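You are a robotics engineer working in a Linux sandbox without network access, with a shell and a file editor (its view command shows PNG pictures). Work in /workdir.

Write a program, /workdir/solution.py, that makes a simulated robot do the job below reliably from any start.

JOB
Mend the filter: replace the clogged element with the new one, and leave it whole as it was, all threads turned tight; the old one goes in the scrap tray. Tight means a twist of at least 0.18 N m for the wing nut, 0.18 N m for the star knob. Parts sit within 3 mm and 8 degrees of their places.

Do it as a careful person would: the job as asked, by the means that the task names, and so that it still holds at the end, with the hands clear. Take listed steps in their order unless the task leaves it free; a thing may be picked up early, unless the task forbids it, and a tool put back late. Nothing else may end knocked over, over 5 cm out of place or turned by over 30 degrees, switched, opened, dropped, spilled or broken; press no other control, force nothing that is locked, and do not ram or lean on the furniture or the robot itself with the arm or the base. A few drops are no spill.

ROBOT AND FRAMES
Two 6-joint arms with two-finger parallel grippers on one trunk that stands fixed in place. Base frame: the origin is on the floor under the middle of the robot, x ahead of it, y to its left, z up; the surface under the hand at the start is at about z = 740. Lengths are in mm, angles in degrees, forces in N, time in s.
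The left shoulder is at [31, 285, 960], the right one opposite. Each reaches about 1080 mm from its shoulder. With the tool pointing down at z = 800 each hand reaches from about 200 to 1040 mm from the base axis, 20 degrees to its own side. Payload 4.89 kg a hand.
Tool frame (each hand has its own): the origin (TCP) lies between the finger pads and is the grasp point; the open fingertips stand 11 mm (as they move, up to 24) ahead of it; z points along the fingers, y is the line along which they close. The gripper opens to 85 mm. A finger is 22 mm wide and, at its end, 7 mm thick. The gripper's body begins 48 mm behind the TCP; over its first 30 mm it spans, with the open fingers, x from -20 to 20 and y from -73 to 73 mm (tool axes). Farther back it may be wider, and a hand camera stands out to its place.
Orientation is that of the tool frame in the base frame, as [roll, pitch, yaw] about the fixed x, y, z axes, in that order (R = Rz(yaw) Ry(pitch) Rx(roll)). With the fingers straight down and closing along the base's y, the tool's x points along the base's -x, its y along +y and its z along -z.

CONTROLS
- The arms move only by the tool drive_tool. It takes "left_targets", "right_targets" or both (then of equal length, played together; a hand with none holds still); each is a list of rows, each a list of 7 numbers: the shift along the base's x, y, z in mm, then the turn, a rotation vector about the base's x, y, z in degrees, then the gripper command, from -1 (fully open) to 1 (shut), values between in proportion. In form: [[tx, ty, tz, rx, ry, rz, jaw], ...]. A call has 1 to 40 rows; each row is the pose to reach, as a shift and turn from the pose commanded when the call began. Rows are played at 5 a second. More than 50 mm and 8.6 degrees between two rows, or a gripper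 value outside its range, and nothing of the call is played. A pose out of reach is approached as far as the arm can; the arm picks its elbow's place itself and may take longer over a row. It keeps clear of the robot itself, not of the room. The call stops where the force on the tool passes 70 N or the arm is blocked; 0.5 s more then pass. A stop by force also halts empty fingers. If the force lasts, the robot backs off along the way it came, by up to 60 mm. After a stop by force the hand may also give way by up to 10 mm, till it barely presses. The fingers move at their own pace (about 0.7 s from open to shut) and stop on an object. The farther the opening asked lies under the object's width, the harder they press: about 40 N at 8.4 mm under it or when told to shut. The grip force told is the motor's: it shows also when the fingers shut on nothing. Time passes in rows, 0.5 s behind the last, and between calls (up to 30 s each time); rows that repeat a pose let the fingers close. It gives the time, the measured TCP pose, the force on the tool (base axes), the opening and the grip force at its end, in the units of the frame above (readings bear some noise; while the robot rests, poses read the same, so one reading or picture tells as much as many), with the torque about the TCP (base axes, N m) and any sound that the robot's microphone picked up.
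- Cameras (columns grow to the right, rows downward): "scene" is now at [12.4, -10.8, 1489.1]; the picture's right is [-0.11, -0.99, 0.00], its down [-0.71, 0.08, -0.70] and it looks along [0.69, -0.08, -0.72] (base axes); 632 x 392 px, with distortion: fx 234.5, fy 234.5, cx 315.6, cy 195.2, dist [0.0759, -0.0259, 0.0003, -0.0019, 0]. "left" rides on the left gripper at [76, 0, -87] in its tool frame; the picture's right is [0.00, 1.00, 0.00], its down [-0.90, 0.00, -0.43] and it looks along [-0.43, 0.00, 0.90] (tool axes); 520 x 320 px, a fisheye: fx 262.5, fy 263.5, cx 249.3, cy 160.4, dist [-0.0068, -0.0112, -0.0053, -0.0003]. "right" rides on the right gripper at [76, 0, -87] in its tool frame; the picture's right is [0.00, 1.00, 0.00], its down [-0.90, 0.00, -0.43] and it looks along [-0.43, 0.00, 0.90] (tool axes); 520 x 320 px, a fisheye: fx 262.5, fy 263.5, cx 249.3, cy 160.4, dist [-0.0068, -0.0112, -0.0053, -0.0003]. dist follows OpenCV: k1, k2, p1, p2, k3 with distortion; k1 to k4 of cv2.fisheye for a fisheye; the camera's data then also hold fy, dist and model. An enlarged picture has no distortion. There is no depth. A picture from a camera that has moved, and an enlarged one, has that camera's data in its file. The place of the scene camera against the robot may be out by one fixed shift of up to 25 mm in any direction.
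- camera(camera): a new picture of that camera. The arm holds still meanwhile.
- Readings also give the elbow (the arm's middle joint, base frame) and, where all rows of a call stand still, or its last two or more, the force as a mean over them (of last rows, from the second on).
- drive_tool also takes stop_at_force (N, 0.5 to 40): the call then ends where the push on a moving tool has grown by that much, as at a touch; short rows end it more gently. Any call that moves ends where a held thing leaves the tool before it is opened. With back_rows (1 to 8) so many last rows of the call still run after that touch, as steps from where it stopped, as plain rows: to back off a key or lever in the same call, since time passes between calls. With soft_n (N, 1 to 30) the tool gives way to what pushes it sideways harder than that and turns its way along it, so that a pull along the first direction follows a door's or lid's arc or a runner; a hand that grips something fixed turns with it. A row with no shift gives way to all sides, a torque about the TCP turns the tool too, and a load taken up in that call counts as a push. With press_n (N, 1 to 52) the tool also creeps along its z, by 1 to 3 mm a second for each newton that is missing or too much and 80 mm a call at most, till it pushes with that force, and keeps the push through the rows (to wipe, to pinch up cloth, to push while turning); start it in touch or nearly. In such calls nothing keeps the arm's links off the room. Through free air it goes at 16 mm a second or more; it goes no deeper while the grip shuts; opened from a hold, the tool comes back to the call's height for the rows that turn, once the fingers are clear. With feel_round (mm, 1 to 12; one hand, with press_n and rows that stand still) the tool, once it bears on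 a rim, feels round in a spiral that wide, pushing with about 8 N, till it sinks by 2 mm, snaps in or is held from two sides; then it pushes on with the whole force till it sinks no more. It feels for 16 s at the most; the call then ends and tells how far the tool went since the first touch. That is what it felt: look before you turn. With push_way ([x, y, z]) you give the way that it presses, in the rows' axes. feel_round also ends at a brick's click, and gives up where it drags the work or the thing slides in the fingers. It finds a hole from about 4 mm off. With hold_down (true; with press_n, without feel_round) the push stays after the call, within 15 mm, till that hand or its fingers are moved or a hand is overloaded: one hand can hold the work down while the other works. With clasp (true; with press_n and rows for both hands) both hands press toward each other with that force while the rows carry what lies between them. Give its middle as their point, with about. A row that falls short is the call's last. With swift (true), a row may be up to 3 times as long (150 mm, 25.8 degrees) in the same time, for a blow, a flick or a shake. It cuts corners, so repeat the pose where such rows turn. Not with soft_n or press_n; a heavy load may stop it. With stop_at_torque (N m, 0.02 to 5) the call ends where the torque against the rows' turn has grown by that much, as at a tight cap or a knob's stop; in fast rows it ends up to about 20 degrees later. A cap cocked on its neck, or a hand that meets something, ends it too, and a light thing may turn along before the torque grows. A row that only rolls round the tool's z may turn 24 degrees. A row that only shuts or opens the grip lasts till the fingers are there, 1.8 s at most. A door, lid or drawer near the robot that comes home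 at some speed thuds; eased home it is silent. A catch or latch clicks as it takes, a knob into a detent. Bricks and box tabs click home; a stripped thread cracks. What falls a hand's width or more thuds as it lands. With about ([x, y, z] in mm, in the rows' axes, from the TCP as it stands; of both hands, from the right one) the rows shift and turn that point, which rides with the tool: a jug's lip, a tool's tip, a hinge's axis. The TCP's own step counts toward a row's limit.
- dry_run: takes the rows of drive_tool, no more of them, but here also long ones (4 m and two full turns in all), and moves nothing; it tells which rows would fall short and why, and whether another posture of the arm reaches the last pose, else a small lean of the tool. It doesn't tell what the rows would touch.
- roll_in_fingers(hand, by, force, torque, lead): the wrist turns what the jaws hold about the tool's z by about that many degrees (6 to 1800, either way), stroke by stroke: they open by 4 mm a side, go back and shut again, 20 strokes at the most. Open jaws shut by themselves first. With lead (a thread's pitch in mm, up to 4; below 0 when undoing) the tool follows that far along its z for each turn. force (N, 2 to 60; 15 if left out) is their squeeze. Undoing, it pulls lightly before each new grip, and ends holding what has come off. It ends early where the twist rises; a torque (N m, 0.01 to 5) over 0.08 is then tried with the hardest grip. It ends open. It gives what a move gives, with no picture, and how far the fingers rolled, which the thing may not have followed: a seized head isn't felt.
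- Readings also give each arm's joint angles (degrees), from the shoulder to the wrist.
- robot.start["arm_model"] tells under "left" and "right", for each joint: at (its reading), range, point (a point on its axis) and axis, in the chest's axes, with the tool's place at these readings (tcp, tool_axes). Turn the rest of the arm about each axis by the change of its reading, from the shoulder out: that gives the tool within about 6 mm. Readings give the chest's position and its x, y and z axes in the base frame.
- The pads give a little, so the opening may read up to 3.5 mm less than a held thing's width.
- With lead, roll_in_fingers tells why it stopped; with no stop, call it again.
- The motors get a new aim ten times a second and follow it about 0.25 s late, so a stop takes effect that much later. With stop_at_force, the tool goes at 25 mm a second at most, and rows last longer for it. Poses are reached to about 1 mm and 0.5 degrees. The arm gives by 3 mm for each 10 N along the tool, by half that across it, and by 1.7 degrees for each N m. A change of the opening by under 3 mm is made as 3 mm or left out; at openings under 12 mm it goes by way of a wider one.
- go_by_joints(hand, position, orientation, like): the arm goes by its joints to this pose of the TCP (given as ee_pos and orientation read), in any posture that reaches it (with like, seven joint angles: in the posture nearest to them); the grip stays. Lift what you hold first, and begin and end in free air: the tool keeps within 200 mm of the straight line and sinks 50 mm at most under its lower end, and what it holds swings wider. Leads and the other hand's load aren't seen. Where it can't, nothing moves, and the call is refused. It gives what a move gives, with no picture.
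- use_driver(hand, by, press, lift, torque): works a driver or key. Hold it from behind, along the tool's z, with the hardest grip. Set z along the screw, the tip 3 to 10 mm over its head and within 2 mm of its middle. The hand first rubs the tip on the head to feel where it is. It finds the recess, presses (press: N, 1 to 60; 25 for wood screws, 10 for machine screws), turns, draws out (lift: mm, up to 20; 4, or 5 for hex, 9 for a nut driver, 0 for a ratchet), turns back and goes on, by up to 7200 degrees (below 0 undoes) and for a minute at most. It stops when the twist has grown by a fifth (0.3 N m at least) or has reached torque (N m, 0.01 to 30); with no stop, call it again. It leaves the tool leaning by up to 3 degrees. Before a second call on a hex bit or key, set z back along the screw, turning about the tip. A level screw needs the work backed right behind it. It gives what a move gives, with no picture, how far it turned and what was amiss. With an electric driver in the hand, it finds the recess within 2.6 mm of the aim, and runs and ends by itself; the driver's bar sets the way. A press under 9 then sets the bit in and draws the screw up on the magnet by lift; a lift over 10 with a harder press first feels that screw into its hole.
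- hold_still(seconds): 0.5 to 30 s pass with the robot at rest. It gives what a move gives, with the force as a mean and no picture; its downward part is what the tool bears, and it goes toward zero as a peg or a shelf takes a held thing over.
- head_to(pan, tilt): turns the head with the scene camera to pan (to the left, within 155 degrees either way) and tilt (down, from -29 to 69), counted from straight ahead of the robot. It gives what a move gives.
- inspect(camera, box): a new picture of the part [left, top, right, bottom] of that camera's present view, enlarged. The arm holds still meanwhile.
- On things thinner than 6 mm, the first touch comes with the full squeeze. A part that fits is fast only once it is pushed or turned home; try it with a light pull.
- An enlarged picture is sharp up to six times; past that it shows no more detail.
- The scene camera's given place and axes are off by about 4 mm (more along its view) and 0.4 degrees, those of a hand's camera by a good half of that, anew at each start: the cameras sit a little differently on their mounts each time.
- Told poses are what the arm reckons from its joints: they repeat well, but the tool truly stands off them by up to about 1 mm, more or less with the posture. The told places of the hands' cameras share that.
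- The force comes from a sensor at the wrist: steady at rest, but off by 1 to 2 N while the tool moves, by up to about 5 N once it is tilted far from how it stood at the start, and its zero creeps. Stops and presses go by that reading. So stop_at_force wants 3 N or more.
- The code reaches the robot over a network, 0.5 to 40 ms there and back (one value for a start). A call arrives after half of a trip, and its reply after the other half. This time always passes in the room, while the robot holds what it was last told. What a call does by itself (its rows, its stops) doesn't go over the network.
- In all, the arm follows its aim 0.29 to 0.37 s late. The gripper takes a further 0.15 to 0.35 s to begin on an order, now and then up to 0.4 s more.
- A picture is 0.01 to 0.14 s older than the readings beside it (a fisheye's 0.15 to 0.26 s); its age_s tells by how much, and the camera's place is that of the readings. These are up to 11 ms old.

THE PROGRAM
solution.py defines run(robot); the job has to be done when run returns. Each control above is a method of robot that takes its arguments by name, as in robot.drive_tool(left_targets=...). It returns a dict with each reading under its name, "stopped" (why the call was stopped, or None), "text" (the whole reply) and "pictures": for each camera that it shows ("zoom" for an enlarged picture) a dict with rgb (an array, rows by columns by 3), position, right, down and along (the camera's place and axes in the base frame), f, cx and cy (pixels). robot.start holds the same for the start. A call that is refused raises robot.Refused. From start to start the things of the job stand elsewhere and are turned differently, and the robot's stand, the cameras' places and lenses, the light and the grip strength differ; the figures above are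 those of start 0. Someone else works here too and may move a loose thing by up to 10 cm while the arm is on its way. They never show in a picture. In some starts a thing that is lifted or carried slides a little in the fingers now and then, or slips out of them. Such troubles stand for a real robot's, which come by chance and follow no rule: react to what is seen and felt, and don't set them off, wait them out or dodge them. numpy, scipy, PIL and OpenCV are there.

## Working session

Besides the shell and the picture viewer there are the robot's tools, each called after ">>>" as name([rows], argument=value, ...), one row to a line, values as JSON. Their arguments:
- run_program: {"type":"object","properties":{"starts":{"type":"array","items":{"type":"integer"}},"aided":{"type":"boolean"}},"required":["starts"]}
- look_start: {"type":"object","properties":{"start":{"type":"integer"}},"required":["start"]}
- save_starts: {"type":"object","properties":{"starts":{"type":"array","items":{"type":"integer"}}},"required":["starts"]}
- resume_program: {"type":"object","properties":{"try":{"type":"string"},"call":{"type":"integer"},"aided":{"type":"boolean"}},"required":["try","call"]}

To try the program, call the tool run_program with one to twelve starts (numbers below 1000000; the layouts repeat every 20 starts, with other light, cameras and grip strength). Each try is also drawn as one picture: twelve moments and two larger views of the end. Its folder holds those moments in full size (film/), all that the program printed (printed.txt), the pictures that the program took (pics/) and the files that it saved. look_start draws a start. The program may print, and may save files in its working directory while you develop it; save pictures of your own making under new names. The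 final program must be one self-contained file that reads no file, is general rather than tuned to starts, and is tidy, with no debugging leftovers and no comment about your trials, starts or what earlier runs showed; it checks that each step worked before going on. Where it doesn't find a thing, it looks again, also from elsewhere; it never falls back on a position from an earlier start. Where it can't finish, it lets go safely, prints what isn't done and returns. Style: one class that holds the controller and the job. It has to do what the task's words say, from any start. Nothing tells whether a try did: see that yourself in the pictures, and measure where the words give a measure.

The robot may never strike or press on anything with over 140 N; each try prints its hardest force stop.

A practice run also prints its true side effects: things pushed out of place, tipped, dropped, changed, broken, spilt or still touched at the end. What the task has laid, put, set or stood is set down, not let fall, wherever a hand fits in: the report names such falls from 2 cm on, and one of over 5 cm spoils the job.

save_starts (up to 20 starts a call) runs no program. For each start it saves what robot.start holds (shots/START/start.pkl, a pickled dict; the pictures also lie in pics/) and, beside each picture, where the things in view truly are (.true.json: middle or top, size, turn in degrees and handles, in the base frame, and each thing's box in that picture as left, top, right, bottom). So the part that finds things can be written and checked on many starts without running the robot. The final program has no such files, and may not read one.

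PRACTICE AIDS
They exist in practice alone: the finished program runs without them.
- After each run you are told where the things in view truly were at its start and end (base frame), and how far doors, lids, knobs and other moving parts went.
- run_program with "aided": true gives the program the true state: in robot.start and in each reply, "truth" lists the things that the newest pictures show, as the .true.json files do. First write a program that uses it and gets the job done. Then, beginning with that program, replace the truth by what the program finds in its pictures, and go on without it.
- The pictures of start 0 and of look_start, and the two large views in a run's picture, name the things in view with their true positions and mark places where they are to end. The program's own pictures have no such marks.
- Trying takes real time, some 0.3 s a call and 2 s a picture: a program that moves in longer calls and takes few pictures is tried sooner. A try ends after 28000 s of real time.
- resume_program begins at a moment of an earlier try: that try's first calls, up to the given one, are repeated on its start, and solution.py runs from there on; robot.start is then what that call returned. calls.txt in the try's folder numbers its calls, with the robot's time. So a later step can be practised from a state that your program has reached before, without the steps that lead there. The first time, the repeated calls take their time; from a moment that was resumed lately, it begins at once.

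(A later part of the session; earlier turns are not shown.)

```bash
cd /workdir; cat src/b_things.py src/c_arms.py
```

```text
# ---------------------------------------------------------------- the things

STUD = 179.0  # the stud's tip, over the bench
TRAY_FLOOR = 4.0

KNOB = turned_shape(
    [(3.3, 0), (9, 0), (9, 14), (15.5, 14), (16.46, 15.1), (16.46, 24.1), (14.73, 26), (0, 26), (0, 14), (3.3, 14)],
    [(3.3, 0), (9, 0), (16.46, 15.1), (16.46, 24.1), (14.73, 26)], lobes=1.92)
HOOD = turned_shape(
    [(0, 0), (44.8, 0), (44.8, 100), (16.9, 110), (16.9, 126), (0, 126)],
    [(44.8, 0), (45, 80), (45, 88), (44.8, 100), (16.9, 110), (16.9, 126), (3.55, 126)])
NUT = turned_shape(
    [(4.3, 0), (7.95, 0), (7.95, 10.6), (7.55, 11), (5.2, 11), (4.3, 10.1)],
    [(4.3, 0), (7.95, 0), (7.95, 10.6), (7.55, 11), (5.2, 11), (4.3, 10.1)],
    wing=[(7.9, 2.1), (16.9, 8.1), (19.4, 16), (16.9, 20), (11.9, 19), (6.4, 11)])
PLATE = turned_shape(
    [(4.7, 0), (16.5, 0), (16.5, 5), (27.8, 5), (27.8, 8.3), (10.85, 8.3), (10.85, 20.4), (4.7, 20.4)],
    [(4.7, 0), (16.5, 0), (27.8, 5), (27.8, 8.3), (10.85, 8.3), (10.85, 20.4), (4.7, 20.4)])
ELEMENT = turned_shape(
    [(17.3, 0), (28.85, 0), (28.85, 63), (27.85, 64), (18.3, 64), (17.3, 63)],
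    [(17.3, 0), (28.85, 1), (28.85, 57.3), (28.85, 63), (27.85, 64), (18.3, 64), (17.3, 63), (17.3, 58)])
DISH = turned_shape(
    [(0, 30), (50, 30), (50, 44), (4, 44), (4, STUD), (0, STUD)], [(50, 44)])
BASE = flat_shape(  # with its four bolts, and the blue nozzle on its x side
    [rectangle(-65, 65, 65, 5)],
    [((-65, -65, 5), (130, 0, 0), (0, 130, 0)), ((50, -18, 38), (30, 0, 0), (0, 36, 0)),
     ((80, -18, 10), (0, 36, 0), (0, 0, 28))]
    + [((x, y, 11), (8, 0, 0), (0, 8, 0)) for x in (-59, 51) for y in (-59, 51)], 4)
TRAY = flat_shape(
    [rectangle(-75, 75, 60, 30), rectangle(-71, 71, 56, 30)],
    [((-75, -60, 30), (150, 0, 0), (0, 120, 0))], 6)
LEAFLET = flat_shape(
    [[(-210, -96, 0), (-210, 54, 265), (210, 54, 265), (210, -96, 0),
      (-210, -96, 0), (-210, 96, 0), (210, 96, 0), (210, -96, 0)]],
    [((-210, -96, 0), (420, 0, 0), (0, 150, 265)), ((-210, 96, 0), (420, 0, 0), (0, -42, 200))]
    + [((x, -96, 0), (0, 192, 0), (0, 0, 40)) for x in (-210, 210)], 45)


def new_thing(name, shape, marks=(), period=0):
    """marks: its patches of colour as (tint, height, radius). period: the turn after which it looks the same."""
    return SimpleNamespace(name=name, shape=shape, marks=marks, period=period, pose=None, lost=False, missed_at=[])


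def new_part(name, shape, marks, seat, grip, width, opening, pinch, falls, leans=(0,), period=0, pitch=0, travel=0):
    """A thing that is handled.

    seat: its foot over the bench when fitted. grip: the TCP over its foot. travel: its thread's length.
    falls: the ways it may lie, as (spin, tilt). pinch: where it is held then, as (height, opening).
    """
    part = new_thing(name, shape, marks, period)
    grips = [np.linalg.inv(tool_pose([lean / 3, 0, grip, 0, lean])) for lean in leans]
    vars(part).update(seat=seat, grips=grips, width=width, opening=opening, pinch=pinch, falls=falls,
                      pitch=pitch, travel=travel, stroke=period and 330 // period * period)
    return part


def lowest(shape, poses):
    return placed(poses, shape.edges[:, 0])[..., 2].min(-1)


def is_fallen(part):
    return tilt_of(part.pose) > 30


# ---------------------------------------------------------------- searching

def ramp(value, low, high):
    return np.clip((value - low) / (high - low), 0, 1).astype(np.float32)


def tints(pic):
    """Maps from 0 to 1 of the colours that the things have, with the colour cast taken out."""
    if "tints" not in pic:
        rgb = pic["rgb"].astype(np.float32) / 255
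        top, low = rgb.max(2), rgb.min(2)
        grey = (top - low < 0.25 * top) & (top > 0.15) & (top < 0.97)
        if grey.mean() > 0.02:
            cast = np.median(rgb[grey] / rgb[grey].mean(1, keepdims=True), 0)
            rgb = np.where(low[..., None] > 0.95, rgb, rgb / cast).astype(np.float32)
        hue, saturation, value = cv2.split(cv2.cvtColor(rgb, cv2.COLOR_RGB2HSV))
        hue = wrap(hue)
        vivid = ramp(saturation, 0.15, 0.33) * ramp(value, 0.1, 0.2)
        pic["tints"] = {
            "red": vivid * ramp(hue, -22, -12) * ramp(hue, 12, 7),
            "orange": vivid * ramp(hue, 6, 11) * ramp(hue, 40, 31),
            "yellow": vivid * ramp(hue, 26, 34) * ramp(hue, 72, 62),
            "blue": vivid * ramp(hue, -165, -155) * ramp(hue, -120, -130) * ramp(saturation, 0.3, 0.4),
            "dark": ramp(value / np.percentile(value, 75), 0.75, 0.5),
        }
    return pic["tints"]


def sightings(pic, thing, centre, reach):
    """Places round a centre where a picture seems to show a thing standing, the likeliest first."""
    step = 4
    places = grid(centre, reach, step)
    likeness = 1.0
    for tint, z, radius in thing.marks:
        patch = sample(tints(pic)[tint], project(pic, places + UP * z))
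        near, far = (cv2.GaussianBlur(patch, (0, 0), scale * radius / step) for scale in (0.5, 1.5))
        likeness = likeness * np.maximum(near - far, 0)
    if not thing.marks:
        blur = max(2, round(3 * pic["f"] / (pic["position"][2] - centre[2])))
        likeness = np.array([edge_score(pic, blur, row[:, None, None] + thing.shape.edges[::4]) for row in places])
    peaks = (likeness == cv2.dilate(likeness, np.ones((13, 13)))) & (likeness > 0.1 ** max(len(thing.marks), 1))
    return places[peaks][np.argsort(-likeness[peaks])]


def standing_poses(thing, place):
    """Upright poses of a thing on a place, turned every way that makes it look different."""
    return [pose_of(place, turn("z", yaw)) for yaw in range(0, thing.period or 1, 30)]


def lying_poses(part, place):
    """The poses in which a part may lie with its middle over a place."""
    shape = part.shape
    rotations = [turn("zyz", [*fall, yaw]) for fall in part.falls for yaw in range(0, 360, 30)]
    return [pose_of(place - rotation @ shape.middle * [1, 1, 0] - UP * lowest(shape, pose_of(0 * UP, rotation)),
                    rotation) for rotation in rotations]


def nozzle_heading(pics, axis):
    around = ring(70, 24, 120)
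    x, y, _ = sum(sample(tints(pic)["blue"], project(pic, axis + around)) for pic in pics) @ around
    return math.degrees(math.atan2(y, x))


def best_stance(shape, pics, centre, reach, step, yaws):
    """The upright pose round a centre at which these pictures best show a flat-faced shape, and its score."""
    places = grid(centre, reach, step).astype(np.float32)
    scores = np.zeros((len(yaws),) + places.shape[:2], np.float32)
    for (i, yaw), pic in itertools.product(enumerate(yaws), pics):
        score = edge_score(pic, 2.0, places[:, :, None, None] + np.float32(shape.edges @ turn("z", yaw).T))
        scores[i] += score if "tool" in pic else cv2.dilate(score, np.ones((2 * round(15 / step) + 1,) * 2))
    i, j, k = np.unravel_index(scores.argmax(), scores.shape)
    return pose_of(places[j, k], turn("z", yaws[i])), scores.max() / len(pics)


# ---------------------------------------------------------------- the arms

OPEN = 85.0
ROLL = 167.0  # how far the wrist is rolled to either side
LEANS = (-40, 62)  # how far the hand can lean close over the bench
UPPER_ARM, FOREARM, WRIST, HAND = 425.0, 392.0, 100.0, 242.0
HAND_BALLS = [(0, 0, -70, 28), (0, 0, -100, 42), (0, 0, -145, 46), (0, 0, -195, 48), (0, 0, -265, 54),
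              (82, 0, -103, 32), (45, 0, -118, 26), (-50, 0, -120, 28)]


def new_hand(side, start):
    joints = start["arm_model"][side]
    tool = pose_of(start[f"{side}_ee_pos"], turn("xyz", start[f"{side}_orientation"]))
    shoulder = np.add(joints["point"][0], start["chest position"])
    hand = SimpleNamespace(
        side=side, shoulder=shoulder, rest=np.array([480, 1.07 * shoulder[1], 1190, 0, 0]),
        offset=np.subtract(joints["point"][5], joints["point"][0]) @ joints["axis"][1],
        lens=moved(start["pictures"][side], np.linalg.inv(tool)), mount=np.eye(4),
        sent=tool, opening=OPEN, hover=0.0, load=None, grip=None, width=0.0)
    hand.aim = aim_of(hand, tool)
    return hand


def facing(hand, points):
    """The heading of the arm's plane when its wrist is over these points."""
    x, y = np.moveaxis(points[..., :2] - hand.shoulder[:2], -1, 0)
    return np.degrees(np.arctan2(y, x) - np.arcsin(np.clip(hand.offset / np.hypot(x, y), -1, 1)))


def aim_of(hand, tool):
    ahead = facing(hand, placed(tool, -HAND * UP))
    return np.array([*tool[:3, 3], ahead + wrap(heading(tool) - ahead),
                     math.degrees(math.atan2(tool[2, 0], -tool[2, 2]))])


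def aim_for(part, grip, place, yaw):
    """The aim at which a part rests on a place, as upright as can be, if grip is its pose in the tool frame."""
    aim = np.array([0, 0, 0, yaw, np.clip(math.degrees(math.atan2(grip[0, 2], -grip[2, 2])), *LEANS)])
    tool = tool_pose(aim)
    fingertips = placed(tool, np.array([(-11, 0, TIP), (11, 0, TIP)]))
    aim[:3] = place - [*(tool @ grip)[:2, 3], min(lowest(part.shape, tool @ grip), *fingertips[:, 2])]
    return aim


def arm_balls(hand, aims):
    """Middles and radii of balls that cover the arm, hand and load at each aim, and the reach left to spare."""
    tools = tool_pose(aims)
    knuckle = tools[:, :3, 3] - HAND * tools[:, :3, 2]
    ahead = facing(hand, knuckle)
    sideways = turn("z", ahead[:, None])[:, :, 1]
    outward = np.cross(tools[:, :3, 2], sideways)
    inner = knuckle - WRIST * outward / np.linalg.norm(outward, axis=1, keepdims=True)
    wrist = inner - hand.offset * sideways
    span = np.linalg.norm(wrist - hand.shoulder, axis=1, keepdims=True)
    way = (wrist - hand.shoulder) / span
    along = (span ** 2 + UPPER_ARM ** 2 - FOREARM ** 2) / (2 * span)
    elbow = hand.shoulder + along * way + np.sqrt(np.maximum(UPPER_ARM ** 2 - along ** 2, 0)) * np.cross(way, sideways)
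    links = [(hand.shoulder + hand.offset * sideways, elbow + hand.offset * sideways, 62, 8), (elbow, wrist, 48, 9),
             (wrist + 0.25 * (wrist - inner), inner, 58, 5), (inner + 0.3 * (inner - knuckle), knuckle, 56, 4)]
    half = (hand.width if hand.load else hand.opening) / 2
    balls = HAND_BALLS + [(0, side * y, z, radius) for side in (-1, 1) for y, z, radius in
                          ((half + 4, 12, 12), (half + 7, -8, 13), (half + 12, -30, 20), (half / 2 + 30, -58, 24))]
    if hand.load:
        balls += [(*point, 3) for point in placed(hand.grip, hand.load.shape.cloud)]
    balls = np.array(balls, float)
    middles = np.concatenate([np.linspace(a, b, count, axis=1) for a, b, _, count in links]
                             + [placed(tools, balls[:, :3])], 1)
    radii = np.concatenate([[radius] * count for _, _, radius, count in links] + [balls[:, 3]])
    roll = np.degrees(np.arctan2((outward * tools[:, :3, 1]).sum(1), -(outward * tools[:, :3, 0]).sum(1)))
    roll = aims[:, 3] - ahead + wrap(-roll - aims[:, 3] + ahead)
    bend = np.degrees(np.arcsin(abs((tools[:, :3, 2] * sideways).sum(1))))  # of the hand, out of the arm's plane
    spare = np.min([UPPER_ARM + FOREARM - 8 - span[:, 0], span[:, 0] - 230, knuckle[:, 0] - 230,
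                    5 * (174 - abs(roll)), 5 * (52 - bend)], 0)
    return middles, radii, spare


def routes(start, goal):
    """Ways from one aim to another that go up, across and down; short and level ones first."""
    ways, top = [], max(start[2], goal[2])
    for lift, (z0, z1) in itertools.product(range(0, 300, 30), [(top, top), (start[2], goal[2])]):
        up, over = aim_with(start, z0 + lift), aim_with(goal, z1 + lift)
        middle = (up + over) / 2
        bends = [middle * [1, 1, 1, 1, 0]] + [middle + [*by, 0, 0] for by in [*ring(120, 0, 6), *ring(240, 0, 6)]]
        for bend in [[]] + [[aim] for aim in bends]:
            detour = math.dist(bend[0], middle) if bend else 0
            ways.append((2 * (lift + detour) + 70 * (z0 != z1), [start, up, *bend, over, goal]))
    return [way for _, way in sorted(ways, key=lambda entry: entry[0])]


def pinches(hand, part):
    """Yields aims from all round at which the fingers can shut on a part as it lies, each with its awkwardness."""
    top, bench = part.pose[:3, 2], lowest(part.shape, part.pose)
    square = math.degrees(math.atan2(top[1], top[0])) if abs(top[2]) < 0.95 else heading(part.pose)
    point = placed(part.pose, UP * part.pinch[0])
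    offsets = placed(part.pose, part.shape.edges[:, 0]) - point
    low_wing = part.shape.wing is not None and abs(part.pose[2, 0]) > 0.15  # leaning pads may miss its tip
    for skew, lean, lift in itertools.product(range(0, 360, 30), (-40, -28, -15, 0, 15, 30, 45), (0, 7)):
        ahead, sideways, _ = turn("z", square + skew).T
        span = offsets[abs(offsets @ ahead) < 15] @ sideways
        if np.ptp(span) < part.pinch[1] - 10:
            fingers = tool_pose([0, 0, 0, square + skew, lean])[:3, :3]
            corner = np.array([-11 * np.sign(lean), 0, TIP])  # the pads' lowest point
            inward = 12 * UP - corner
            on_pad = corner + inward * min(1, (point[2] - bench - 1) / (fingers @ inward)[2])
            position = point + sideways * (span.min() + span.max()) / 2 + lift * UP - fingers @ on_pad
            yield (aim_of(hand, pose_of(position, fingers)),
                   15 * bool(skew % 90) + 5 * lift + abs(lean) * (1.5 if low_wing else 0.1))
```

```bash
cd /workdir; cat src/a_vision.py
```

```text
"""Mend the filter: take it apart, scrap the clogged element, fit the new one and screw it together.

Lengths are in mm and angles in degrees. A pose is a 4 x 4 matrix in the base frame; a part's origin is
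the middle of its foot. An aim is a tool pose as (x, y, z, yaw, lean): at yaw and lean 0 the fingers
point down with the camera on the robot's side, and a lean tips the hand's body away from its camera.
"""

import contextlib
import itertools
import math
from types import SimpleNamespace

import cv2
import numpy as np
from scipy.optimize import least_squares
from scipy.spatial import cKDTree
from scipy.spatial.transform import Rotation

UP = np.array([0.0, 0.0, 1.0])
TIP = 24.0  # the fingertips, ahead of the TCP


# ---------------------------------------------------------------- poses

def turn(axes, degrees):
    return Rotation.from_euler(axes, degrees, degrees=True).as_matrix()


def pose_of(position, rotation=np.eye(3)):
    pose = np.zeros(np.broadcast_shapes(np.shape(position)[:-1], rotation.shape[:-2]) + (4, 4))
    pose[..., :3, :3], pose[..., :3, 3], pose[..., 3, 3] = rotation, position, 1
    return pose


def placed(pose, points):
    """Points of a thing's own frame, for one pose of it or for each of many."""
    origin = pose[:3, 3] if pose.ndim == 2 else pose[:, None, :3, 3]
    return points @ np.swapaxes(pose[..., :3, :3], -1, -2) + origin


def tool_pose(aim):
    aim = np.asarray(aim, float)
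    return pose_of(aim[..., :3], turn("yz", aim[..., [4, 3]]) * [-1, 1, -1])


def aim_with(aim, z=None, yaw=None):
    return np.array([aim[0], aim[1], aim[2] if z is None else z, aim[3] if yaw is None else yaw, aim[4]])


def steps_between(a, b, shift=45.0, swing=7.0):
    count = math.ceil(max(1, math.dist(a[:3], b[:3]) / shift, math.dist(a[3:], b[3:]) / swing))
    return a + np.outer(np.arange(1, count + 1) / count, b - a)


def wrap(angle, period=360):
    return (angle + period / 2) % period - period / 2


def heading(pose):
    return math.degrees(math.atan2(-pose[0, 1], pose[1, 1]))


def tilt_of(pose):
    return math.degrees(math.acos(np.clip(pose[2, 2], -1, 1)))


def apart(a, b):
    return math.dist(a[:2], b[:2])


def ring(radius, z, count):
    angle = np.linspace(0, 2 * np.pi, count, endpoint=False)
    return np.stack([radius * np.cos(angle), radius * np.sin(angle), np.full(count, float(z))], -1)


def grid(centre, reach, step):
    offsets = np.arange(-reach, reach + 1e-6, step)
    return np.stack(np.meshgrid(offsets, offsets, [0.0], indexing="ij"), -1)[:, :, 0] + centre


# ---------------------------------------------------------------- shapes

def edges_along(corners, spacing):
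    """Pairs of close points along a line of straight edges: a point, and which way the edge runs."""
    pairs = []
    for a, b in zip(np.array(corners[:-1], float), np.array(corners[1:], float)):
        length = np.linalg.norm(b - a)
        count = max(1, round(length / spacing))
        points = a + np.outer((np.arange(count) + 0.5) / count, b - a)
        pairs.append(np.stack([points, points + 0.2 * (b - a) / length], 1))
    return np.concatenate(pairs)


def rectangle(x0, x1, y, z):
    return [(x0, -y, z), (x1, -y, z), (x1, y, z), (x0, y, z), (x0, -y, z)]


def lobe_depth(points, lobes):
    """How far a star's six lobes stand out from its mean radius at these points."""
    x, y, z = np.moveaxis(points, -1, 0)
    return lobes * np.cos(6 * np.arctan2(y, x)) * (np.hypot(x, y) > 11)


def section_image(corners):
    """A shape's section, drawn a little thin at ten pixels to the millimetre."""
    image = cv2.fillPoly(np.zeros((1300, 500), np.uint8), [np.int32(np.array(corners) * 10 + 5)], 1)
    return cv2.erode(image, np.ones((3, 3), np.uint8))


def turned_shape(profile, rims, lobes=0.0, wing=None):
    """A part turned from a profile of (radius, height), with the rims on it that show as edges."""
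    radius, height = np.max(profile + (wing or []), 0) + [lobes, 0]
    edges = []
    for r, z in rims:
        points = ring(r, z, round(8 * math.sqrt(r) * (1.5 if lobes else 1)))
        pairs = np.stack([points, points @ turn("z", 1).T], 1)
        edges.append(pairs + pairs * [1, 1, 0] * lobe_depth(pairs, lobes)[..., None] / r)
    for side in (-1, 1) if wing else ():
        edges += [edges_along([(side * r, y, z) for r, z in wing], 2.5) for y in (-2, 2)]
        edges += [edges_along([(side * r, -2, z), (side * r, 2, z)], 2) for r, z in wing[1:-1]]
    walls = [(a, b) for a, b in zip(profile, profile[1:]) if b[1] - a[1] > 5 and not (lobes and a[0] > 11)]
    skin = edges_along([(r, 0, z) for r, z in profile + (wing or [])], 12)[:, 0]
    cloud = np.concatenate([ring(r + lobes, z, 3 + int(r / 2)) for r, _, z in skin])
    return SimpleNamespace(edges=np.concatenate(edges), walls=walls, lobes=lobes, radius=radius, height=height,
                           body=section_image(profile), wing=section_image(wing) if wing else None,
                           middle=UP * height / 2, size=math.hypot(radius, height / 2), cloud=cloud)


def flat_shape(lines, faces, spacing):
    """A thing given by lines of straight edges, and by faces as (corner, side, other side)."""
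    cloud = np.concatenate([[np.add(corner, np.multiply(a, u) + np.multiply(b, v))
                             for u in np.linspace(0, 1, 2 + int(np.linalg.norm(a) / 14))
                             for v in np.linspace(0, 1, 2 + int(np.linalg.norm(b) / 14))]
                            for corner, a, b in faces])
    radius, height = np.hypot(cloud[:, 0], cloud[:, 1]).max(), cloud[:, 2].max()
    return SimpleNamespace(edges=np.concatenate([edges_along(line, spacing) for line in lines]), body=None,
                           radius=radius, height=height, middle=UP * height / 2,
                           size=math.hypot(radius, height / 2), cloud=cloud)


def inside(shape, points):
    def within(section, r):
        return section[np.clip(points[..., 2] * 10 + 5.5, 0, 1299).astype(int),
                       np.clip(r * 10 + 5.5, 0, 499).astype(int)] > 0

    solid = within(shape.body, np.hypot(points[..., 0], points[..., 1]) - lobe_depth(points, shape.lobes))
    if shape.wing is not None:
        solid |= within(shape.wing, abs(points[..., 0])) & (abs(points[..., 1]) < 1.85)
    return solid


def outline(shape, eye):
    """The edges and the sides of a shape that are seen from a point in its own frame."""
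    if shape.body is None:
        return shape.edges
    edges = [shape.edges]
    for (r0, z0), (r1, z1) in shape.walls:
        cosine = (r0 + (r1 - r0) / (z1 - z0) * (eye[2] - z0)) / max(math.hypot(*eye[:2]), 1e-6)
        for side in (-1, 1) if abs(cosine) < 1 else ():
            way = turn("z", math.degrees(math.atan2(eye[1], eye[0]) + side * math.acos(cosine)))[:, 0]
            edges.append(edges_along([way * r0 + UP * z0, way * r1 + UP * z1], 3 + r0 / 8))
    edges = np.concatenate(edges)
    rays = eye - edges[:, 0]
    rays /= np.linalg.norm(rays, axis=1, keepdims=True)
    steps = np.geomspace(0.8, 2 * shape.size, 50)
    return edges[~inside(shape, edges[:, :1] + steps[:, None] * rays[:, None]).any(1)]


# ---------------------------------------------------------------- pictures

def project(pic, points):
    """Pixels of base-frame points; far outside the picture for points behind the camera."""
    axes = np.array([pic["right"], pic["down"], pic["along"]], np.float32)
    x, y, z = np.moveaxis((points - pic["position"]).astype(np.float32) @ axes.T, -1, 0)
    r = np.maximum(np.hypot(x, y), 1e-6)
    k = [float(v) for v in pic.get("dist", [])]
    if pic.get("model") == "fisheye":
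        angle = np.arctan2(r, z)
        a2 = np.minimum(angle * angle, 1.5)
        gain = angle * (1 + a2 * (k[0] + a2 * (k[1] + a2 * (k[2] + a2 * k[3])))) / r
    else:
        gain = 1 / np.maximum(z, 1e-3 * r)
        if k:
            r2 = np.minimum((r * gain) ** 2, 3.0)
            gain = gain * (1 + r2 * (k[0] + r2 * k[1]))
    return np.stack([pic["cx"] + pic["f"] * gain * x, pic["cy"] + pic.get("fy", pic["f"]) * gain * y], -1)


def moved(pic, change):
    """A picture whose camera's place is changed by a rigid motion."""
    axes = {name: change[:3, :3] @ pic[name] for name in ("right", "down", "along")}
    return dict(pic, position=placed(change, pic["position"]), **axes)


def sample(image, pixels):
    """Bilinear values of an image at pixels of any shape; zero outside."""
    flat = np.clip(pixels.reshape(-1, 2), -9, 9999).astype(np.float32)
    count = len(flat)
    values = cv2.remap(image, np.resize(flat, (-(-count // 512), 512, 2)), None, cv2.INTER_LINEAR)
    return values.reshape((-1,) + image.shape[2:])[:count].reshape(pixels.shape[:-1] + image.shape[2:])


def in_view(pic, points):
    """Whether points lie in the picture and clear of the fingers of the hand that took it."""
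    pixels = project(pic, points)
    seen = ((pixels > 2) & (pixels < np.array(pic["rgb"].shape[1::-1]) - 3)).all(-1)
    if "tool" in pic:
        to_tool = np.linalg.inv(pic["tool"])
        eye = placed(to_tool, pic["position"])
        rays = placed(to_tool, points) - eye
        length = np.linalg.norm(rays, axis=-1, keepdims=True)
        steps = np.arange(60, 180, 3.0)
        x, y, z = np.moveaxis(eye + (rays / length)[..., None, :] * steps[:, None], -1, 0)
        depth = abs(y) - pic["opening"] / 2
        finger = (abs(x) < np.where(z < -18, 20, 12)) & (z < TIP) & (depth < 10 + TIP - z)
        seen &= ~(finger & ((depth > 0.3) | (z < -45)) & (steps < length - 1)).any(-1)
    return seen


def edge_strength(pic, blur, pixels, normals):
    """How much more the picture changes along the normals than square to them."""
    if ("edges", blur) not in pic:
        level = cv2.GaussianBlur(np.sqrt(pic["rgb"].astype(np.float32) / 255 + 0.02), (0, 0), blur)
        gx = cv2.Sobel(level, cv2.CV_32F, 1, 0, scale=blur / 8)
        gy = cv2.Sobel(level, cv2.CV_32F, 0, 1, scale=blur / 8)
        pic["edges", blur] = np.dstack([(gx * gx).mean(2), (gx * gy).mean(2), (gy * gy).mean(2)])
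    xx, xy, yy = np.moveaxis(sample(pic["edges", blur], pixels), -1, 0)
    nx, ny = normals[..., 0], normals[..., 1]
    normal = xx * nx * nx + 2 * xy * nx * ny + yy * ny * ny
    return np.sqrt(np.maximum(normal - 3 * (xx + yy - normal), 0))


def across(pic, edges):
    """Pixels of edge points, and the edges' unit normals in the picture."""
    pixels = project(pic, edges)
    along = pixels[..., 1, :] - pixels[..., 0, :]
    along /= np.maximum(np.hypot(along[..., :1], along[..., 1:]), 1e-9)
    return pixels[..., 0, :], along[..., ::-1] * np.float32([-1, 1])


def edge_score(pic, blur, edges):
    """From 0 to 1: how well the picture shows these edges."""
    strength = edge_strength(pic, blur, *across(pic, edges))
    return (strength / (strength + 0.012)).mean(-1)


def nearest_edges(pic, pixels, normals, reach):
    """How far along each normal the next edge of the picture lies, and how clear it is."""
    offsets = np.arange(-reach, reach + 0.1, 0.5)
    strength = edge_strength(pic, 1.2, pixels[:, None] + offsets[:, None] * normals[:, None], normals[:, None])
    before, here, after = strength[:, :-2], strength[:, 1:-1], strength[:, 2:]
    clear = here / (here + 0.012) * (here >= before) * (here > after) * np.exp(-(offsets[1:-1] / reach) ** 2)
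    peak = offsets[1:-1] + np.clip(0.25 * (before - after) / np.minimum(before - 2 * here + after, -1e-9), -0.3, 0.3)
    best = np.arange(len(pixels)), clear.argmax(1)
    return peak[best], clear[best]


def seen_edges(pic, shape, pose):
    edges = outline(shape, placed(np.linalg.inv(pose), pic["position"]))
    return edges[in_view(pic, placed(pose, edges[:, 0]))]


def nudged(shape, pose, axes, change):
    """Poses shifted along the axes, and turned about them through the shape's middle."""
    middle = placed(pose, shape.middle)
    rotation = Rotation.from_rotvec(change[..., 3:] @ axes.T, degrees=True).as_matrix()
    return pose_of(middle + change[..., :3] @ axes.T + rotation @ (pose[:3, 3] - middle), rotation @ pose[:3, :3])


def rough_fit(pic, shape, guess, spread, axes):
    """Breeds poses round a guess in ever sharper views; gives the best with its score."""
    edges = seen_edges(pic, shape, guess)
    if len(edges) < 20:
        return guess, 0.0
    points = edges[np.linspace(0, len(edges) - 1, min(len(edges), 110)).astype(int)].reshape(-1, 3)
    size = pic["f"] * shape.size / np.linalg.norm(placed(guess, shape.middle) - pic["position"])
    rng = np.random.default_rng(0)
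    crowd = rng.uniform(-1, 1, (1500, 6)) * spread * np.sqrt(rng.random((1500, 1)))
    for blur in np.repeat(np.maximum(1.2, np.round(size / np.array([18, 30, 50, 90]))), 2):
        poses = nudged(shape, guess, axes, crowd)
        scores = edge_score(pic, blur, placed(poses, points).reshape(len(crowd), -1, 2, 3))
        order = np.argsort(-scores)[:30]
        a, b, c = crowd[order][rng.integers(30, size=(3, 400))]
        brood = a + 0.5 * (b - c) + rng.normal(size=a.shape) * spread * blur / size
        crowd = np.vstack([crowd[order], np.clip(brood, -1.3 * spread, 1.3 * spread)])
    return poses[order[0]], scores[order[0]]


def fine_fit(pic, shape, pose, spread, axes):
    """Draws a shape's edges onto the nearest ones of the picture; gives the pose and its score."""
    free = np.eye(6)[spread > 0]
    for reach in (5, 4, 3, 2):
        edges = seen_edges(pic, shape, pose)
        if len(edges) < 20:
            return pose, 0.0
        pixels, normals = across(pic, placed(pose, edges))
        offsets, clear = nearest_edges(pic, pixels, normals, reach)
        slopes = np.stack([((project(pic, placed(nudged(shape, pose, axes, 0.1 * way), edges[:, 0])) - pixels)
                            * normals).sum(1) / 0.1 for way in free], 1)
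        change = np.zeros(len(free))
        for _ in range(5):
            weights = clear ** 2 / (1 + ((slopes @ change - offsets) / (reach / 4)) ** 2)
            change = np.linalg.solve((slopes.T * weights) @ slopes + np.diag(2 / (free @ spread) ** 2),
                                     (slopes.T * weights) @ offsets)
        pose = nudged(shape, pose, axes, change @ free)
    pixels, normals = across(pic, placed(pose, edges))
    strength = edge_strength(pic, 1.2, pixels, normals)
    rarity = 1 / (3 + ((normals @ normals.T) ** 8).sum(1))  # so that one straight rim doesn't pass for a whole part
    return pose, np.average(strength / (strength + 0.012), weights=rarity)


def fit(pic, shape, guesses, spread, axes=np.eye(3)):
    """The best pose of a shape near any of the guesses, and its score from 0 to 1.

    spread says how far it may be from them: three shifts along the axes and three turns about them.
    """
    spread = np.array(spread, float)
    rough = sorted((rough_fit(pic, shape, guess, spread, axes) for guess in guesses), key=lambda r: -r[1])
    return max((fine_fit(pic, shape, pose, spread, axes) for pose, _ in rough[:3]), key=lambda r: r[1])
```

```bash
cd /workdir; cat dev/harness.py dev/build.py dev/x_upset.py dev/x_drops.py dev/lib.py dev/ed.py dev/sumry.py
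```

```text
# ======================= practice logging =======================
import pickle, base64, zlib, traceback, time as _time
np.set_printoptions(precision=2, suppress=True, linewidth=200)
RESUME = None
EXTRA = None
DROPS = None
class Proxy:
    def __init__(s, r, n=0): s._r=r; s.n=n; s.truth={}; s.t=0; s.start=r.start; s.Refused=r.Refused; s._see(r.start)
    def _see(s, rep):
        s.t=rep.get('time_s', s.t)
        for t in rep.get('truth') or []: s.truth[t['name']]=dict(t, at=s.n)
    def __getattr__(s, name):
        f=getattr(s._r, name)
        def call(**k):
            s.n+=1; rep=f(**k)
            if name=='dry_run': return rep
            s._see(rep)
            extra=[l for l in rep['text'].split('\n') if not l.startswith(('left','right','chest','head pan','time_s','stopped','truth','stops so far','hardest press'))]
            if name=='drive_tool' and extra: P('   NOTE', str(extra)[:200])
            if rep.get('stopped') and 'asked' not in rep['stopped']: P('   STOP', rep['stopped'][:150])
            return rep
        return call
PX=None; FITS=[]
import builtins
LOG=open('log.txt','w')
def print(*a):
    builtins.print(*a,file=LOG,flush=True)
    if str(a[0]).startswith(('not done','The filter')) or 'RESULT' in map(str,a): builtins.print(*[str(x)[:70] for x in a])
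def P(*a): print(f'[{PX.n} {PX.t:.0f}]', *a)
_fit=fit; LAST=[]
def fit(pic, shape, guesses, spread, axes=np.eye(3)):
    r=_fit(pic, shape, guesses, spread, axes); LAST.append(round(float(r[1]),2))
    FITS.append(dict(call=PX.n, shape=[k for k,v in globals().items() if v is shape][0], guesses=guesses, spread=spread, axes=axes, pose=r[0], score=r[1],
                     pic={k:v for k,v in pic.items() if isinstance(k,str) and k not in('rgb','tints')}, truth=dict(PX.truth)))
    return r
NAMES={'hood':'filter hood','filter':'filter hood','scrap tray':'scrap'}
def err(thing, pose):
    t=PX.truth.get(NAMES.get(thing.name, thing.name))
    if t is None or pose is None: return ''
    if 'centre' not in t: return f"err {pose[:2,3]-t['top'][:2]}"
    return f"err {placed(pose, UP*t['size'][2]/2)-t['centre']} tilt {t['tilt']}" + (f" dyaw {wrap(heading(pose)-t['yaw'],thing.period):.0f}" if thing.period else '') + ('' if t['at']==PX.n else ' (old)')
class Dev(FilterMender):
    def st(s, h): return f"z {s.reading(h,'ee_pos')[2]} yaw {h.aim[3]:.0f} F {s.reading(h,'force')} Tz {s.reading(h,'wrist_torque')[2]} w {s.reading(h,'width')} g {s.reading(h,'grasp_force')}"
    def match(s, hand, thing, place, *a):
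        LAST.clear(); pose=FilterMender.match(s, hand, thing, place, *a)
        P('  match', hand.side[0], thing.name, LAST, 'NONE '+str(place) if pose is None else f'{pose[:3,3]} {heading(pose):.0f} t{tilt_of(pose):.0f}', err(thing, pose)); return pose
    def check_grip(s, hand):
        LAST.clear(); g0=hand.grip; part=hand.load
        try: FilterMender.check_grip(s, hand)
        finally:
            g=hand.grip
            P('  grip', part.name, LAST, max(LAST+[0])>SEEN, 'moved', g[:3,3]-g0[:3,3], f'tilt {tilt_of(s.tool(hand)@g):.1f} foot', (s.tool(hand)@g)[:3,3], err(part, s.tool(hand)@g))
    def touch_down(s, hand, z, beyond):
        r=FilterMender.touch_down(s, hand, z, beyond); P('  touch', r, f'{hand.aim[2]-z:+.1f}', s.st(hand)); return r
    def grasp(s, hand, part, grip):
        r=FilterMender.grasp(s, hand, part, grip); P('  grasp', hand.side[0], part.name, hand.aim, s.st(hand)); return r
    def is_caught(s, hand, z, zero):
        r=FilterMender.is_caught(s, hand, z, zero); s.trace.append(f"{(s.reading(hand,'force')-zero)[2]:.0f}N/{np.hypot(*(s.reading(hand,'force')-zero)[:2]):.0f}"); return r
    def play(s, hand, aims, openings=None, **guard):
        if DROPS and hand.load and openings is None and getattr(s,'drops',0)<DROPS[1] and len(aims)>4:
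            if not hasattr(s,'rng'): s.rng=np.random.default_rng(int(abs(s.reading(s.hands[0],'force')).sum()*1e3+s.axis[0]*1e3+DROPS[2]))
            k=s.rng.geometric(DROPS[0]/(4 if guard else 1))
            if k<len(aims)-3 and not (guard and k>len(aims)-12):
                s.drops=getattr(s,'drops',0)+1
                FilterMender.play(s, hand, list(aims[:k+3]), [0]*k+[min(85,hand.width+7)]*3, **guard)
                P('  DROP', hand.load.name, (s.tool(hand)@hand.grip)[:3,3]-s.axis); hand.opening=0; FilterMender.play(s, hand, [hand.aim]*5)
                raise RuntimeError('injected drop')
        y=hand.aim[3]; r=FilterMender.play(s, hand, aims, openings, **guard)
        if getattr(s,'screwing',0) and hand.aim[3]<y-1: s.trace.append(f"{'*' if r else ''}{y-hand.aim[3]:.0f}d:{s.reading(hand,'wrist_torque')[2]:.2f}")
        return r
    def unscrew(s, *a):
        s.trace=[]
        try: FilterMender.unscrew(s, *a)
        finally: P('  unscrew', ' '.join(s.trace))
    def screw(s, *a):
        s.trace=[]; s.screwing=1
        try: FilterMender.screw(s, *a)
        finally: s.screwing=0; P('  screw', ' '.join(s.trace), s.st(a[0]))
    def best_pinch(s, part):
        r=FilterMender.best_pinch(s, part); P('  best pinch', part.name, f'tilt {tilt_of(part.pose):.0f} at {s.place_of(part)-s.axis}', r and (r[0].side, r[1])); return r
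    def lift(s, hand, part, grip):
        if part.lost: P('  pinched', s.st(hand))
        FilterMender.lift(s, hand, part, grip)
    def let_go(s, hand, pose, opening):
        if hand.load.lost: P('  laid', hand.load.name, f'tilt {tilt_of(pose):.0f} low {lowest(hand.load.shape,pose)-s.axis[2]:.1f}', hand.aim, s.st(hand))
        FilterMender.let_go(s, hand, pose, opening)
    def make_room(s, part):
        P('  MAKE ROOM', part.name); FilterMender.make_room(s, part)
    def lower(s, hand, z, step, force=5):
        if force>5: P('  FIRM', f'{hand.aim[2]-z:.1f}')
        return FilterMender.lower(s, hand, z, step, force)
    def survey(s):
        FilterMender.survey(s); L=s.leaflet.pose
        P('  main', s.main.side, 'leaflet', None if L is None else (L[:2,3], round(heading(L))))
    def calibrate(s):
        FilterMender.calibrate(s); m=s.main.mount; e=s.main.lens['position']
        P('  axis', s.axis, 'base', round(heading(s.base.pose)), 'mount', placed(m,e)-e, Rotation.from_matrix(m[:3,:3]).as_rotvec(degrees=True))
    def persist(s, action, *args):
        s.count=getattr(s,'count',-1)+1
        if RESUME and s.count<s.skip: return True
        d={k:v for k,v in vars(s).items() if k not in('robot','views','fresh','readings')}
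        shapes={id(v):k for k,v in globals().items() if isinstance(v,SimpleNamespace)}
        import copy; 
        things=[dict(vars(t),shape=None) for t in s.things]
        hands=[dict(vars(h),load=None,lens=dict(h.lens,rgb=h.lens['rgb'].shape)) for h in s.hands]
        pickle.dump(dict(things=things,hands=hands,axis=s.axis,main=s.main and s.main.side,skip=s.count,call=PX.n),open(f'state_{PX.n}.pkl','wb'))
        P('STEP', action.__name__, *[a.name for a in args])
        try: return FilterMender.persist(s, action, *args)
        finally: pickle.dump(FITS, open('fits.pkl','wb'))
def run(robot):
    global PX
    if RESUME:
        d=pickle.loads(zlib.decompress(base64.b64decode(RESUME))); PX=Proxy(robot,d['call'])
        hands=[SimpleNamespace(**h) for h in d['hands']]
        for h in hands: h.lens['rgb']=np.zeros(h.lens['rgb'],np.uint8)
        it=iter(hands); globals()['new_hand']=lambda *a: next(it)
        PX.start=dict(robot.hold_still(seconds=0.5),pictures={'scene':{}}); PX.n+=1
        m=Dev(PX); m.skip=d['skip']; m.axis=d['axis']; m.main=next((h for h in hands if h.side==d['main']),None)
        for h in hands: h.sent=m.tool(h); h.aim=aim_of(h,h.sent); h.hover=0; h.width=0
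        for t in m.things:
            v=next((v for v in d['things'] if v['name']==t.name),None) or next(v for v in d['things'] if v['name']=='housing')
            t.pose,t.lost=v['pose'],v['lost']
    else:
        PX=Proxy(robot); m=Dev(PX)
    if EXTRA: EXTRA(m)
    else: m.run()
    P('END')
import sys,glob,zlib,base64
"""build.py clean | dev [state.pkl|-] [extra.py]"""
s=''.join(open(f).read() for f in sorted(glob.glob('/workdir/src/*.py')))
if sys.argv[1]!='clean':
    h=open('/workdir/dev/harness.py').read()
    if len(sys.argv)>2 and sys.argv[2]!='-': h=h.replace('RESUME = None','RESUME = %r'%base64.b64encode(zlib.compress(open(sys.argv[2],'rb').read())).decode())
    if len(sys.argv)>3: h+=open(sys.argv[3]).read()
    s+=h
compile(s,'solution.py','exec'); open('/workdir/solution.py','w').write(s); print(len(s.split('\n')),'lines')
class Stop(Exception): pass
def EXTRA(m):
    m.upset=True
    for h in m.hands: h.opening=0 if m.reading(h,'width')<10 else min(85,m.reading(h,'width'))
    p=m.persist
    def once(*a):
        r=p(*a)
        if m.count>=m.skip: P('RESULT',r); raise Stop
        return r
    m.persist=once
    try: m.run()
    except Stop: pass
DROPS=(0.012,3,1)
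import sys,glob,time; sys.path.insert(0,'/workdir/dev')
from util import *
def module(files=None):
    G={'__name__':'sol'}
    files=files or sorted(f for f in glob.glob('/workdir/src/*.py'))
    exec(compile(''.join(open(f).read() for f in files),'sol','exec'),G)
    from types import SimpleNamespace
    return SimpleNamespace(**G),G
np.set_printoptions(precision=2,suppress=True,linewidth=170)
def sub(f,a,b,n=1):
    f='/workdir/src/'+f if '/' not in f else f
    s=open(f).read(); assert s.count(a)>=1,(f,a); assert n==0 or s.count(a)==1,('many',a); open(f,'w').write(s.replace(a,b))
def cut(f,a,b,new):
    f='/workdir/src/'+f if '/' not in f else f
    s=open(f).read(); i=s.index(a); j=s.index(b,i) if b else len(s); open(f,'w').write(s[:i]+new+s[j:])
A,B,C,D='a_vision.py','b_things.py','c_arms.py','d_job.py'
import sys,glob,re,os
args=[a for a in sys.argv[1:] if a!='-v']; V='-v' in sys.argv
for d in sorted(sum([glob.glob('/workdir/runs/%s*'%a+('' if '_' in a else '_*'))if '_' not in a else ['/workdir/runs/'+a] for a in args],[]),key=lambda d:(d.split('_start')[0],int(d.split('start')[-1]))):
    L=open(d+('/log.txt' if os.path.exists(d+'/log.txt') else '/printed.txt')).read().split('\n')
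    g=lambda p:[m.group(1) for l in L for m in [re.search(p,l)] if m]
    res=[l for l in L if l.startswith(('not done','The filter is')) or 'RESULT' in l]
    print('==',d.split('/')[-1],g(r'main (\w+)'),'base',g(r'base (-?\d+)'),'NONE x',sum('NONE' in l for l in L),[r[:50] for r in res],L[-2][:40] if len(L)>2 else L)
    last=None; n=0
    for l in L:
        m=re.search(r'moved \[\s*(\S+)\s+(\S+)\s+([^\s\]]+)\s*\]',l)
        big=m and max(abs(float(v)) for v in m.groups())>5
        if (big or any(k in l for k in('trouble','FIRM','DROP','ROOM','best pinch','False','Traceback','Error')+(('laid','pinched','NONE') if V else ()))) and l!=last and (n:=n+1)<22: print('   ',re.sub(r'\s+',' ',l)[:130]); last=l
```

```bash
cd /workdir; sed -n 252,306p src/d_job.py; cat dev/util.py; ls runs/048_start121 | head -20; cat runs/048_start121/printed.txt | head -60
```

```text
    def view(self, hand):
        if hand.side not in self.fresh:
            self.fresh[hand.side] = self.picture(hand)
            self.views.append(self.fresh[hand.side])
        return self.fresh[hand.side]

    def match(self, hand, thing, place, spread, least=SEEN):
        """The pose of a thing near a place, as a hand's camera shows it; None if it isn't there."""
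        shape = thing.shape
        pic = self.picture(hand, place + shape.middle, shape.size + spread[0])
        shifts = [*spread[:2], max(spread[2], 5)]
        fits = [fit(pic, shape, standing_poses(thing, place), [*shifts, *spread[3:], 18 if thing.period else 0])]
        if thing.lost and not self.on_stud(place):
            last = [thing.pose] if apart(self.place_of(thing), place) < 20 else []
            fits.append(fit(pic, shape, lying_poses(thing, place) + last, [*shifts, 11, 11, 18]))
        pose, score = max(fits, key=lambda entry: entry[1])
        if not spread[2]:  # the height is known better than the picture tells it
            sight = placed(pose, shape.middle) - pic["position"]
            pose[:3, 3] += sight * (place[2] - min(lowest(shape, pose), pose[2, 3])) / sight[2]
        return pose if score > least else None

    def hand_over(self, place, heights):
        """Takes a free hand over a place, at the first of these heights with room; gives it, or None."""
        hands = sorted(self.hands, key=lambda hand: (hand is not self.main, apart(hand.shoulder, place)))
        for lean, height, hand in itertools.product((0, -25), heights, hands):
            aim = np.array([*place[:2], self.axis[2] + height, facing(hand, place) if lean else 0, lean])
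            if not hand.load and aim[0] > 330 and self.gauge(hand, self.other(hand).rest)([aim])[0] > MARGIN:
                hand.opening = OPEN
                self.travel(hand, aim)
                return hand
        return None

    def viewpoints(self, centre):
        """Yields the hands where they are, then one that has gone to each of many places round a centre."""
        yield from sorted(self.hands, key=lambda hand: math.dist(hand.aim[:3], centre))
        for by in [(0, 0, 0), *ring(170, 0, 4), *ring(340, 0, 6)]:
            hand = self.hand_over(centre + by, [420] if self.leaflet.pose is None else [280, 380])
            if hand:
                yield hand

    def is_plausible(self, thing, place, view):
        """Whether a sighting is within reach, new, and neither on nor behind a thing at least as big."""
        others = [other for other in self.things if other.pose is not None and other.name != thing.name
                  and other.shape.radius > 0.9 * thing.shape.radius and not (thing is self.old and other is self.tray)]
        sight = cKDTree(np.linspace(place + thing.shape.middle, view["position"], 150))
        for other in others:
            if other is not self.leaflet and apart(place, self.place_of(other)) < 0.7 * other.shape.radius:
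                return False
            if other is not self.base and sight.query(placed(other.pose, other.shape.cloud))[0].min() < 9:
                return False
        return (place[0] > 300 and min(apart(place, hand.shoulder) for hand in self.hands) < 1040
                and in_view(view, place + UP * thing.shape.height))

    def search(self, thing, height=0):
import json,pickle,glob,numpy as np,cv2
from PIL import Image
LEAF={0:(887,-346,-102),1:(907,-286,-84),2:(1031,-122,-96),3:(938,-148,-87),4:(489,287,94),5:(948,-98,-92),6:(960,-178,-77),7:(946,-253,-96),8:(900,-254,-103),9:(542,291,92),10:(950,-152,-90),11:(859,-250,-83),12:(590,587,83),14:(523,209,85),15:(815,-346,-92),18:(567,328,80)}
def start(s): return pickle.load(open(f'/workdir/shots/{s}/start.pkl','rb'))
def truth(s):
    th={}
    for f in glob.glob(f'/workdir/shots/{s}/pics/*.true.json'):
        for t in json.load(open(f))['things']: th[t['name']]=t
    return th
def load(png):
    p=json.load(open(png[:-4]+'.json'))
    p={k:(np.array(v) if isinstance(v,list) else v) for k,v in p.items()}
    p['rgb']=np.array(Image.open(png).convert('RGB')); return p
def sheet(ims,cols,out,w=None):
    if w: ims=[cv2.resize(i,(w,int(i.shape[0]*w/i.shape[1])),interpolation=cv2.INTER_AREA) for i in ims]
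    H=max(i.shape[0] for i in ims); W=max(i.shape[1] for i in ims); rows=-(-len(ims)//cols)
    S=np.zeros((H*rows,W*cols,3),np.uint8)
    for k,i in enumerate(ims): S[H*(k//cols):H*(k//cols)+i.shape[0],W*(k%cols):W*(k%cols)+i.shape[1]]=i
    Image.fromarray(S).save(out)
calls.txt
film
film.png
pics
printed.txt
solution.py
done: find the things
done: measure the filter
done: take the star knob off
done: take the hood off
done: take the wing nut off
done: take the retaining plate off
done: put the clogged element in the tray
done: fit the new element
done: fit the retaining plate
done: fit the wing nut
trouble: stopped in row 5 (right hand): the held thing left the tool; the commanded pose is now the measured one
trouble: the hood is not to be seen
trouble: the hood is not to be seen
trouble: the hood is not to be seen
trouble: the hood is not where it was
trouble: the hood is not where it was
trouble: the hood is not where it was
trouble: the hood is not where it was
trouble: the hood is not to be seen
not done: fit the hood; fit the star knob; see that the clogged element is still in the tray
```

```bash
cd /workdir; sed -n 530,600p runs/048_start121/calls.txt | cut -c1-200; wc -l runs/048_start121/calls.txt; ls runs/048_start121/pics | tail -20
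```

```text
530 830.6 s drive_tool
531 830.6 s camera
532 830.7 s inspect
533 833.1 s inspect
534 835.5 s dry_run
535 838.1 s drive_tool
536 838.2 s camera
537 838.3 s inspect
538 841.1 s inspect
539 843.6 s inspect
540 845.9 s dry_run
541 848.6 s drive_tool
542 848.7 s camera
543 848.8 s inspect
544 851.1 s camera
545 851.2 s inspect
546 859.8 s inspect
547 862.4 s inspect
548 865.0 s inspect
549 867.6 s inspect
550 870.4 s inspect
551 873.2 s inspect
552 876.0 s dry_run
553 878.7 s drive_tool
554 878.7 s camera
555 878.8 s inspect
556 881.8 s inspect
557 884.4 s inspect
558 887.1 s dry_run
559 889.0 s drive_tool
560 889.1 s camera
561 889.2 s inspect
562 891.9 s inspect
563 894.7 s inspect
564 897.6 s dry_run
565 899.9 s drive_tool
566 899.9 s camera
567 900.0 s inspect
568 903.1 s inspect
569 905.8 s inspect
570 908.8 s dry_run
571 911.1 s drive_tool
572 911.1 s camera
573 911.3 s dry_run
574 914.6 s drive_tool
575 914.6 s camera
576 914.7 s inspect
577 917.4 s inspect
578 920.1 s dry_run
579 922.8 s drive_tool
580 922.9 s camera
581 923.0 s inspect
582 926.0 s inspect
583 929.1 s inspect
584 932.0 s dry_run
585 934.7 s drive_tool
586 934.7 s camera
587 934.9 s inspect
588 937.3 s camera
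589 937.4 s inspect
590 947.0 s inspect
591 949.9 s inspect
592 952.7 s inspect
593 955.6 s dry_run
594 958.3 s drive_tool
595 958.3 s camera
596 958.4 s inspect
597 961.3 s inspect
598 964.0 s inspect
599 967.1 s dry_run
600 969.0 s drive_tool
919 runs/048_start121/calls.txt
962_zoom.json
962_zoom.png
963_zoom.json
963_zoom.png
964_zoom.json
964_zoom.png
967_right.json
967_right.png
968_zoom.json
968_zoom.png
969_left.json
969_left.png
970_zoom.json
970_zoom.png
971_zoom.json
971_zoom.png
972_zoom.json
972_zoom.png
973_zoom.json
973_zoom.png
```

```bash
cd /workdir; sed -n 470,530p runs/048_start121/calls.txt | tr '\n' ';' | cut -c1-2500; echo; head -5 runs/048_start121/calls.txt; ls runs/048_start121/pics | grep png | awk -F_ '$1>500 && $1<640' | tr '\n' ' '; ls runs/048_start121/film
```

```text
470 731.6 s drive_tool;471 731.6 s dry_run;472 732.5 s drive_tool;473 732.6 s dry_run;474 734.0 s drive_tool;475 734.1 s dry_run;476 736.4 s drive_tool;477 736.4 s inspect;478 737.8 s dry_run;479 740.9 s drive_tool;480 740.9 s inspect;481 741.4 s dry_run;482 742.7 s drive_tool;483 742.7 s dry_run;484 749.4 s drive_tool;485 749.5 s inspect;486 749.9 s dry_run;487 751.8 s drive_tool;488 751.8 s dry_run;489 754.9 s drive_tool;490 755.2 s dry_run;491 756.7 s drive_tool;492 756.8 s dry_run;493 758.7 s drive_tool;494 758.7 s camera;495 758.8 s inspect;496 767.8 s inspect;497 770.1 s inspect;498 772.6 s inspect;499 774.9 s camera;500 775.0 s inspect;501 777.6 s inspect;502 780.0 s inspect;503 782.4 s inspect;504 785.0 s inspect;505 787.3 s inspect;506 789.8 s inspect;507 792.4 s inspect;508 795.0 s dry_run;509 798.0 s drive_tool;510 798.0 s camera;511 798.1 s inspect;512 800.7 s inspect;513 803.1 s inspect;514 805.7 s dry_run;515 807.6 s drive_tool;516 807.6 s camera;517 807.8 s inspect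;518 810.1 s inspect;519 812.7 s inspect;520 815.0 s dry_run;521 817.3 s drive_tool;522 817.3 s camera;523 817.4 s inspect;524 819.9 s inspect;525 822.2 s inspect;526 824.8 s dry_run;527 827.1 s drive_tool;528 827.1 s camera;529 827.3 s dry_run;530 830.6 s drive_tool;

1 0.1 s camera
2 0.2 s inspect
3 0.4 s inspect
4 0.9 s inspect
5 1.3 s camera
522_zoom.png 525_zoom.png 530_zoom.png 539_right.png 540_zoom.png 541_zoom.png 542_zoom.png 543_zoom.png 544_left.png 545_zoom.png 546_zoom.png 548_zoom.png 549_zoom.png 550_zoom.png 551_zoom.png 552_zoom.png 553_zoom.png 556_right.png 557_zoom.png 558_zoom.png 559_zoom.png 562_right.png 563_zoom.png 564_zoom.png 565_zoom.png 568_right.png 569_zoom.png 570_zoom.png 572_zoom.png 575_right.png 578_right.png 579_zoom.png 580_zoom.png 583_right.png 584_zoom.png 585_zoom.png 586_zoom.png 589_right.png 590_zoom.png 591_left.png 592_zoom.png 593_zoom.png 594_zoom.png 595_zoom.png 597_zoom.png 598_zoom.png 599_zoom.png 602_right.png 603_zoom.png 604_zoom.png 605_zoom.png 608_right.png 609_zoom.png 610_zoom.png 611_zoom.png 614_right.png 615_zoom.png 616_zoom.png 617_zoom.png 621_right.png 624_right.png 625_zoom.png 626_zoom.png 629_right.png 630_zoom.png 631_zoom.png 632_zoom.png 635_right.png 636_zoom.png 637_left.png 638_zoom.png 639_zoom.png 00_0s.png
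01_51s.png
02_94s.png
03_177s.png
04_254s.png
05_364s.png
06_507s.png
07_699s.png
08_911s.png
09_1126s.png
10_1318s.png
11_1523s.png
```

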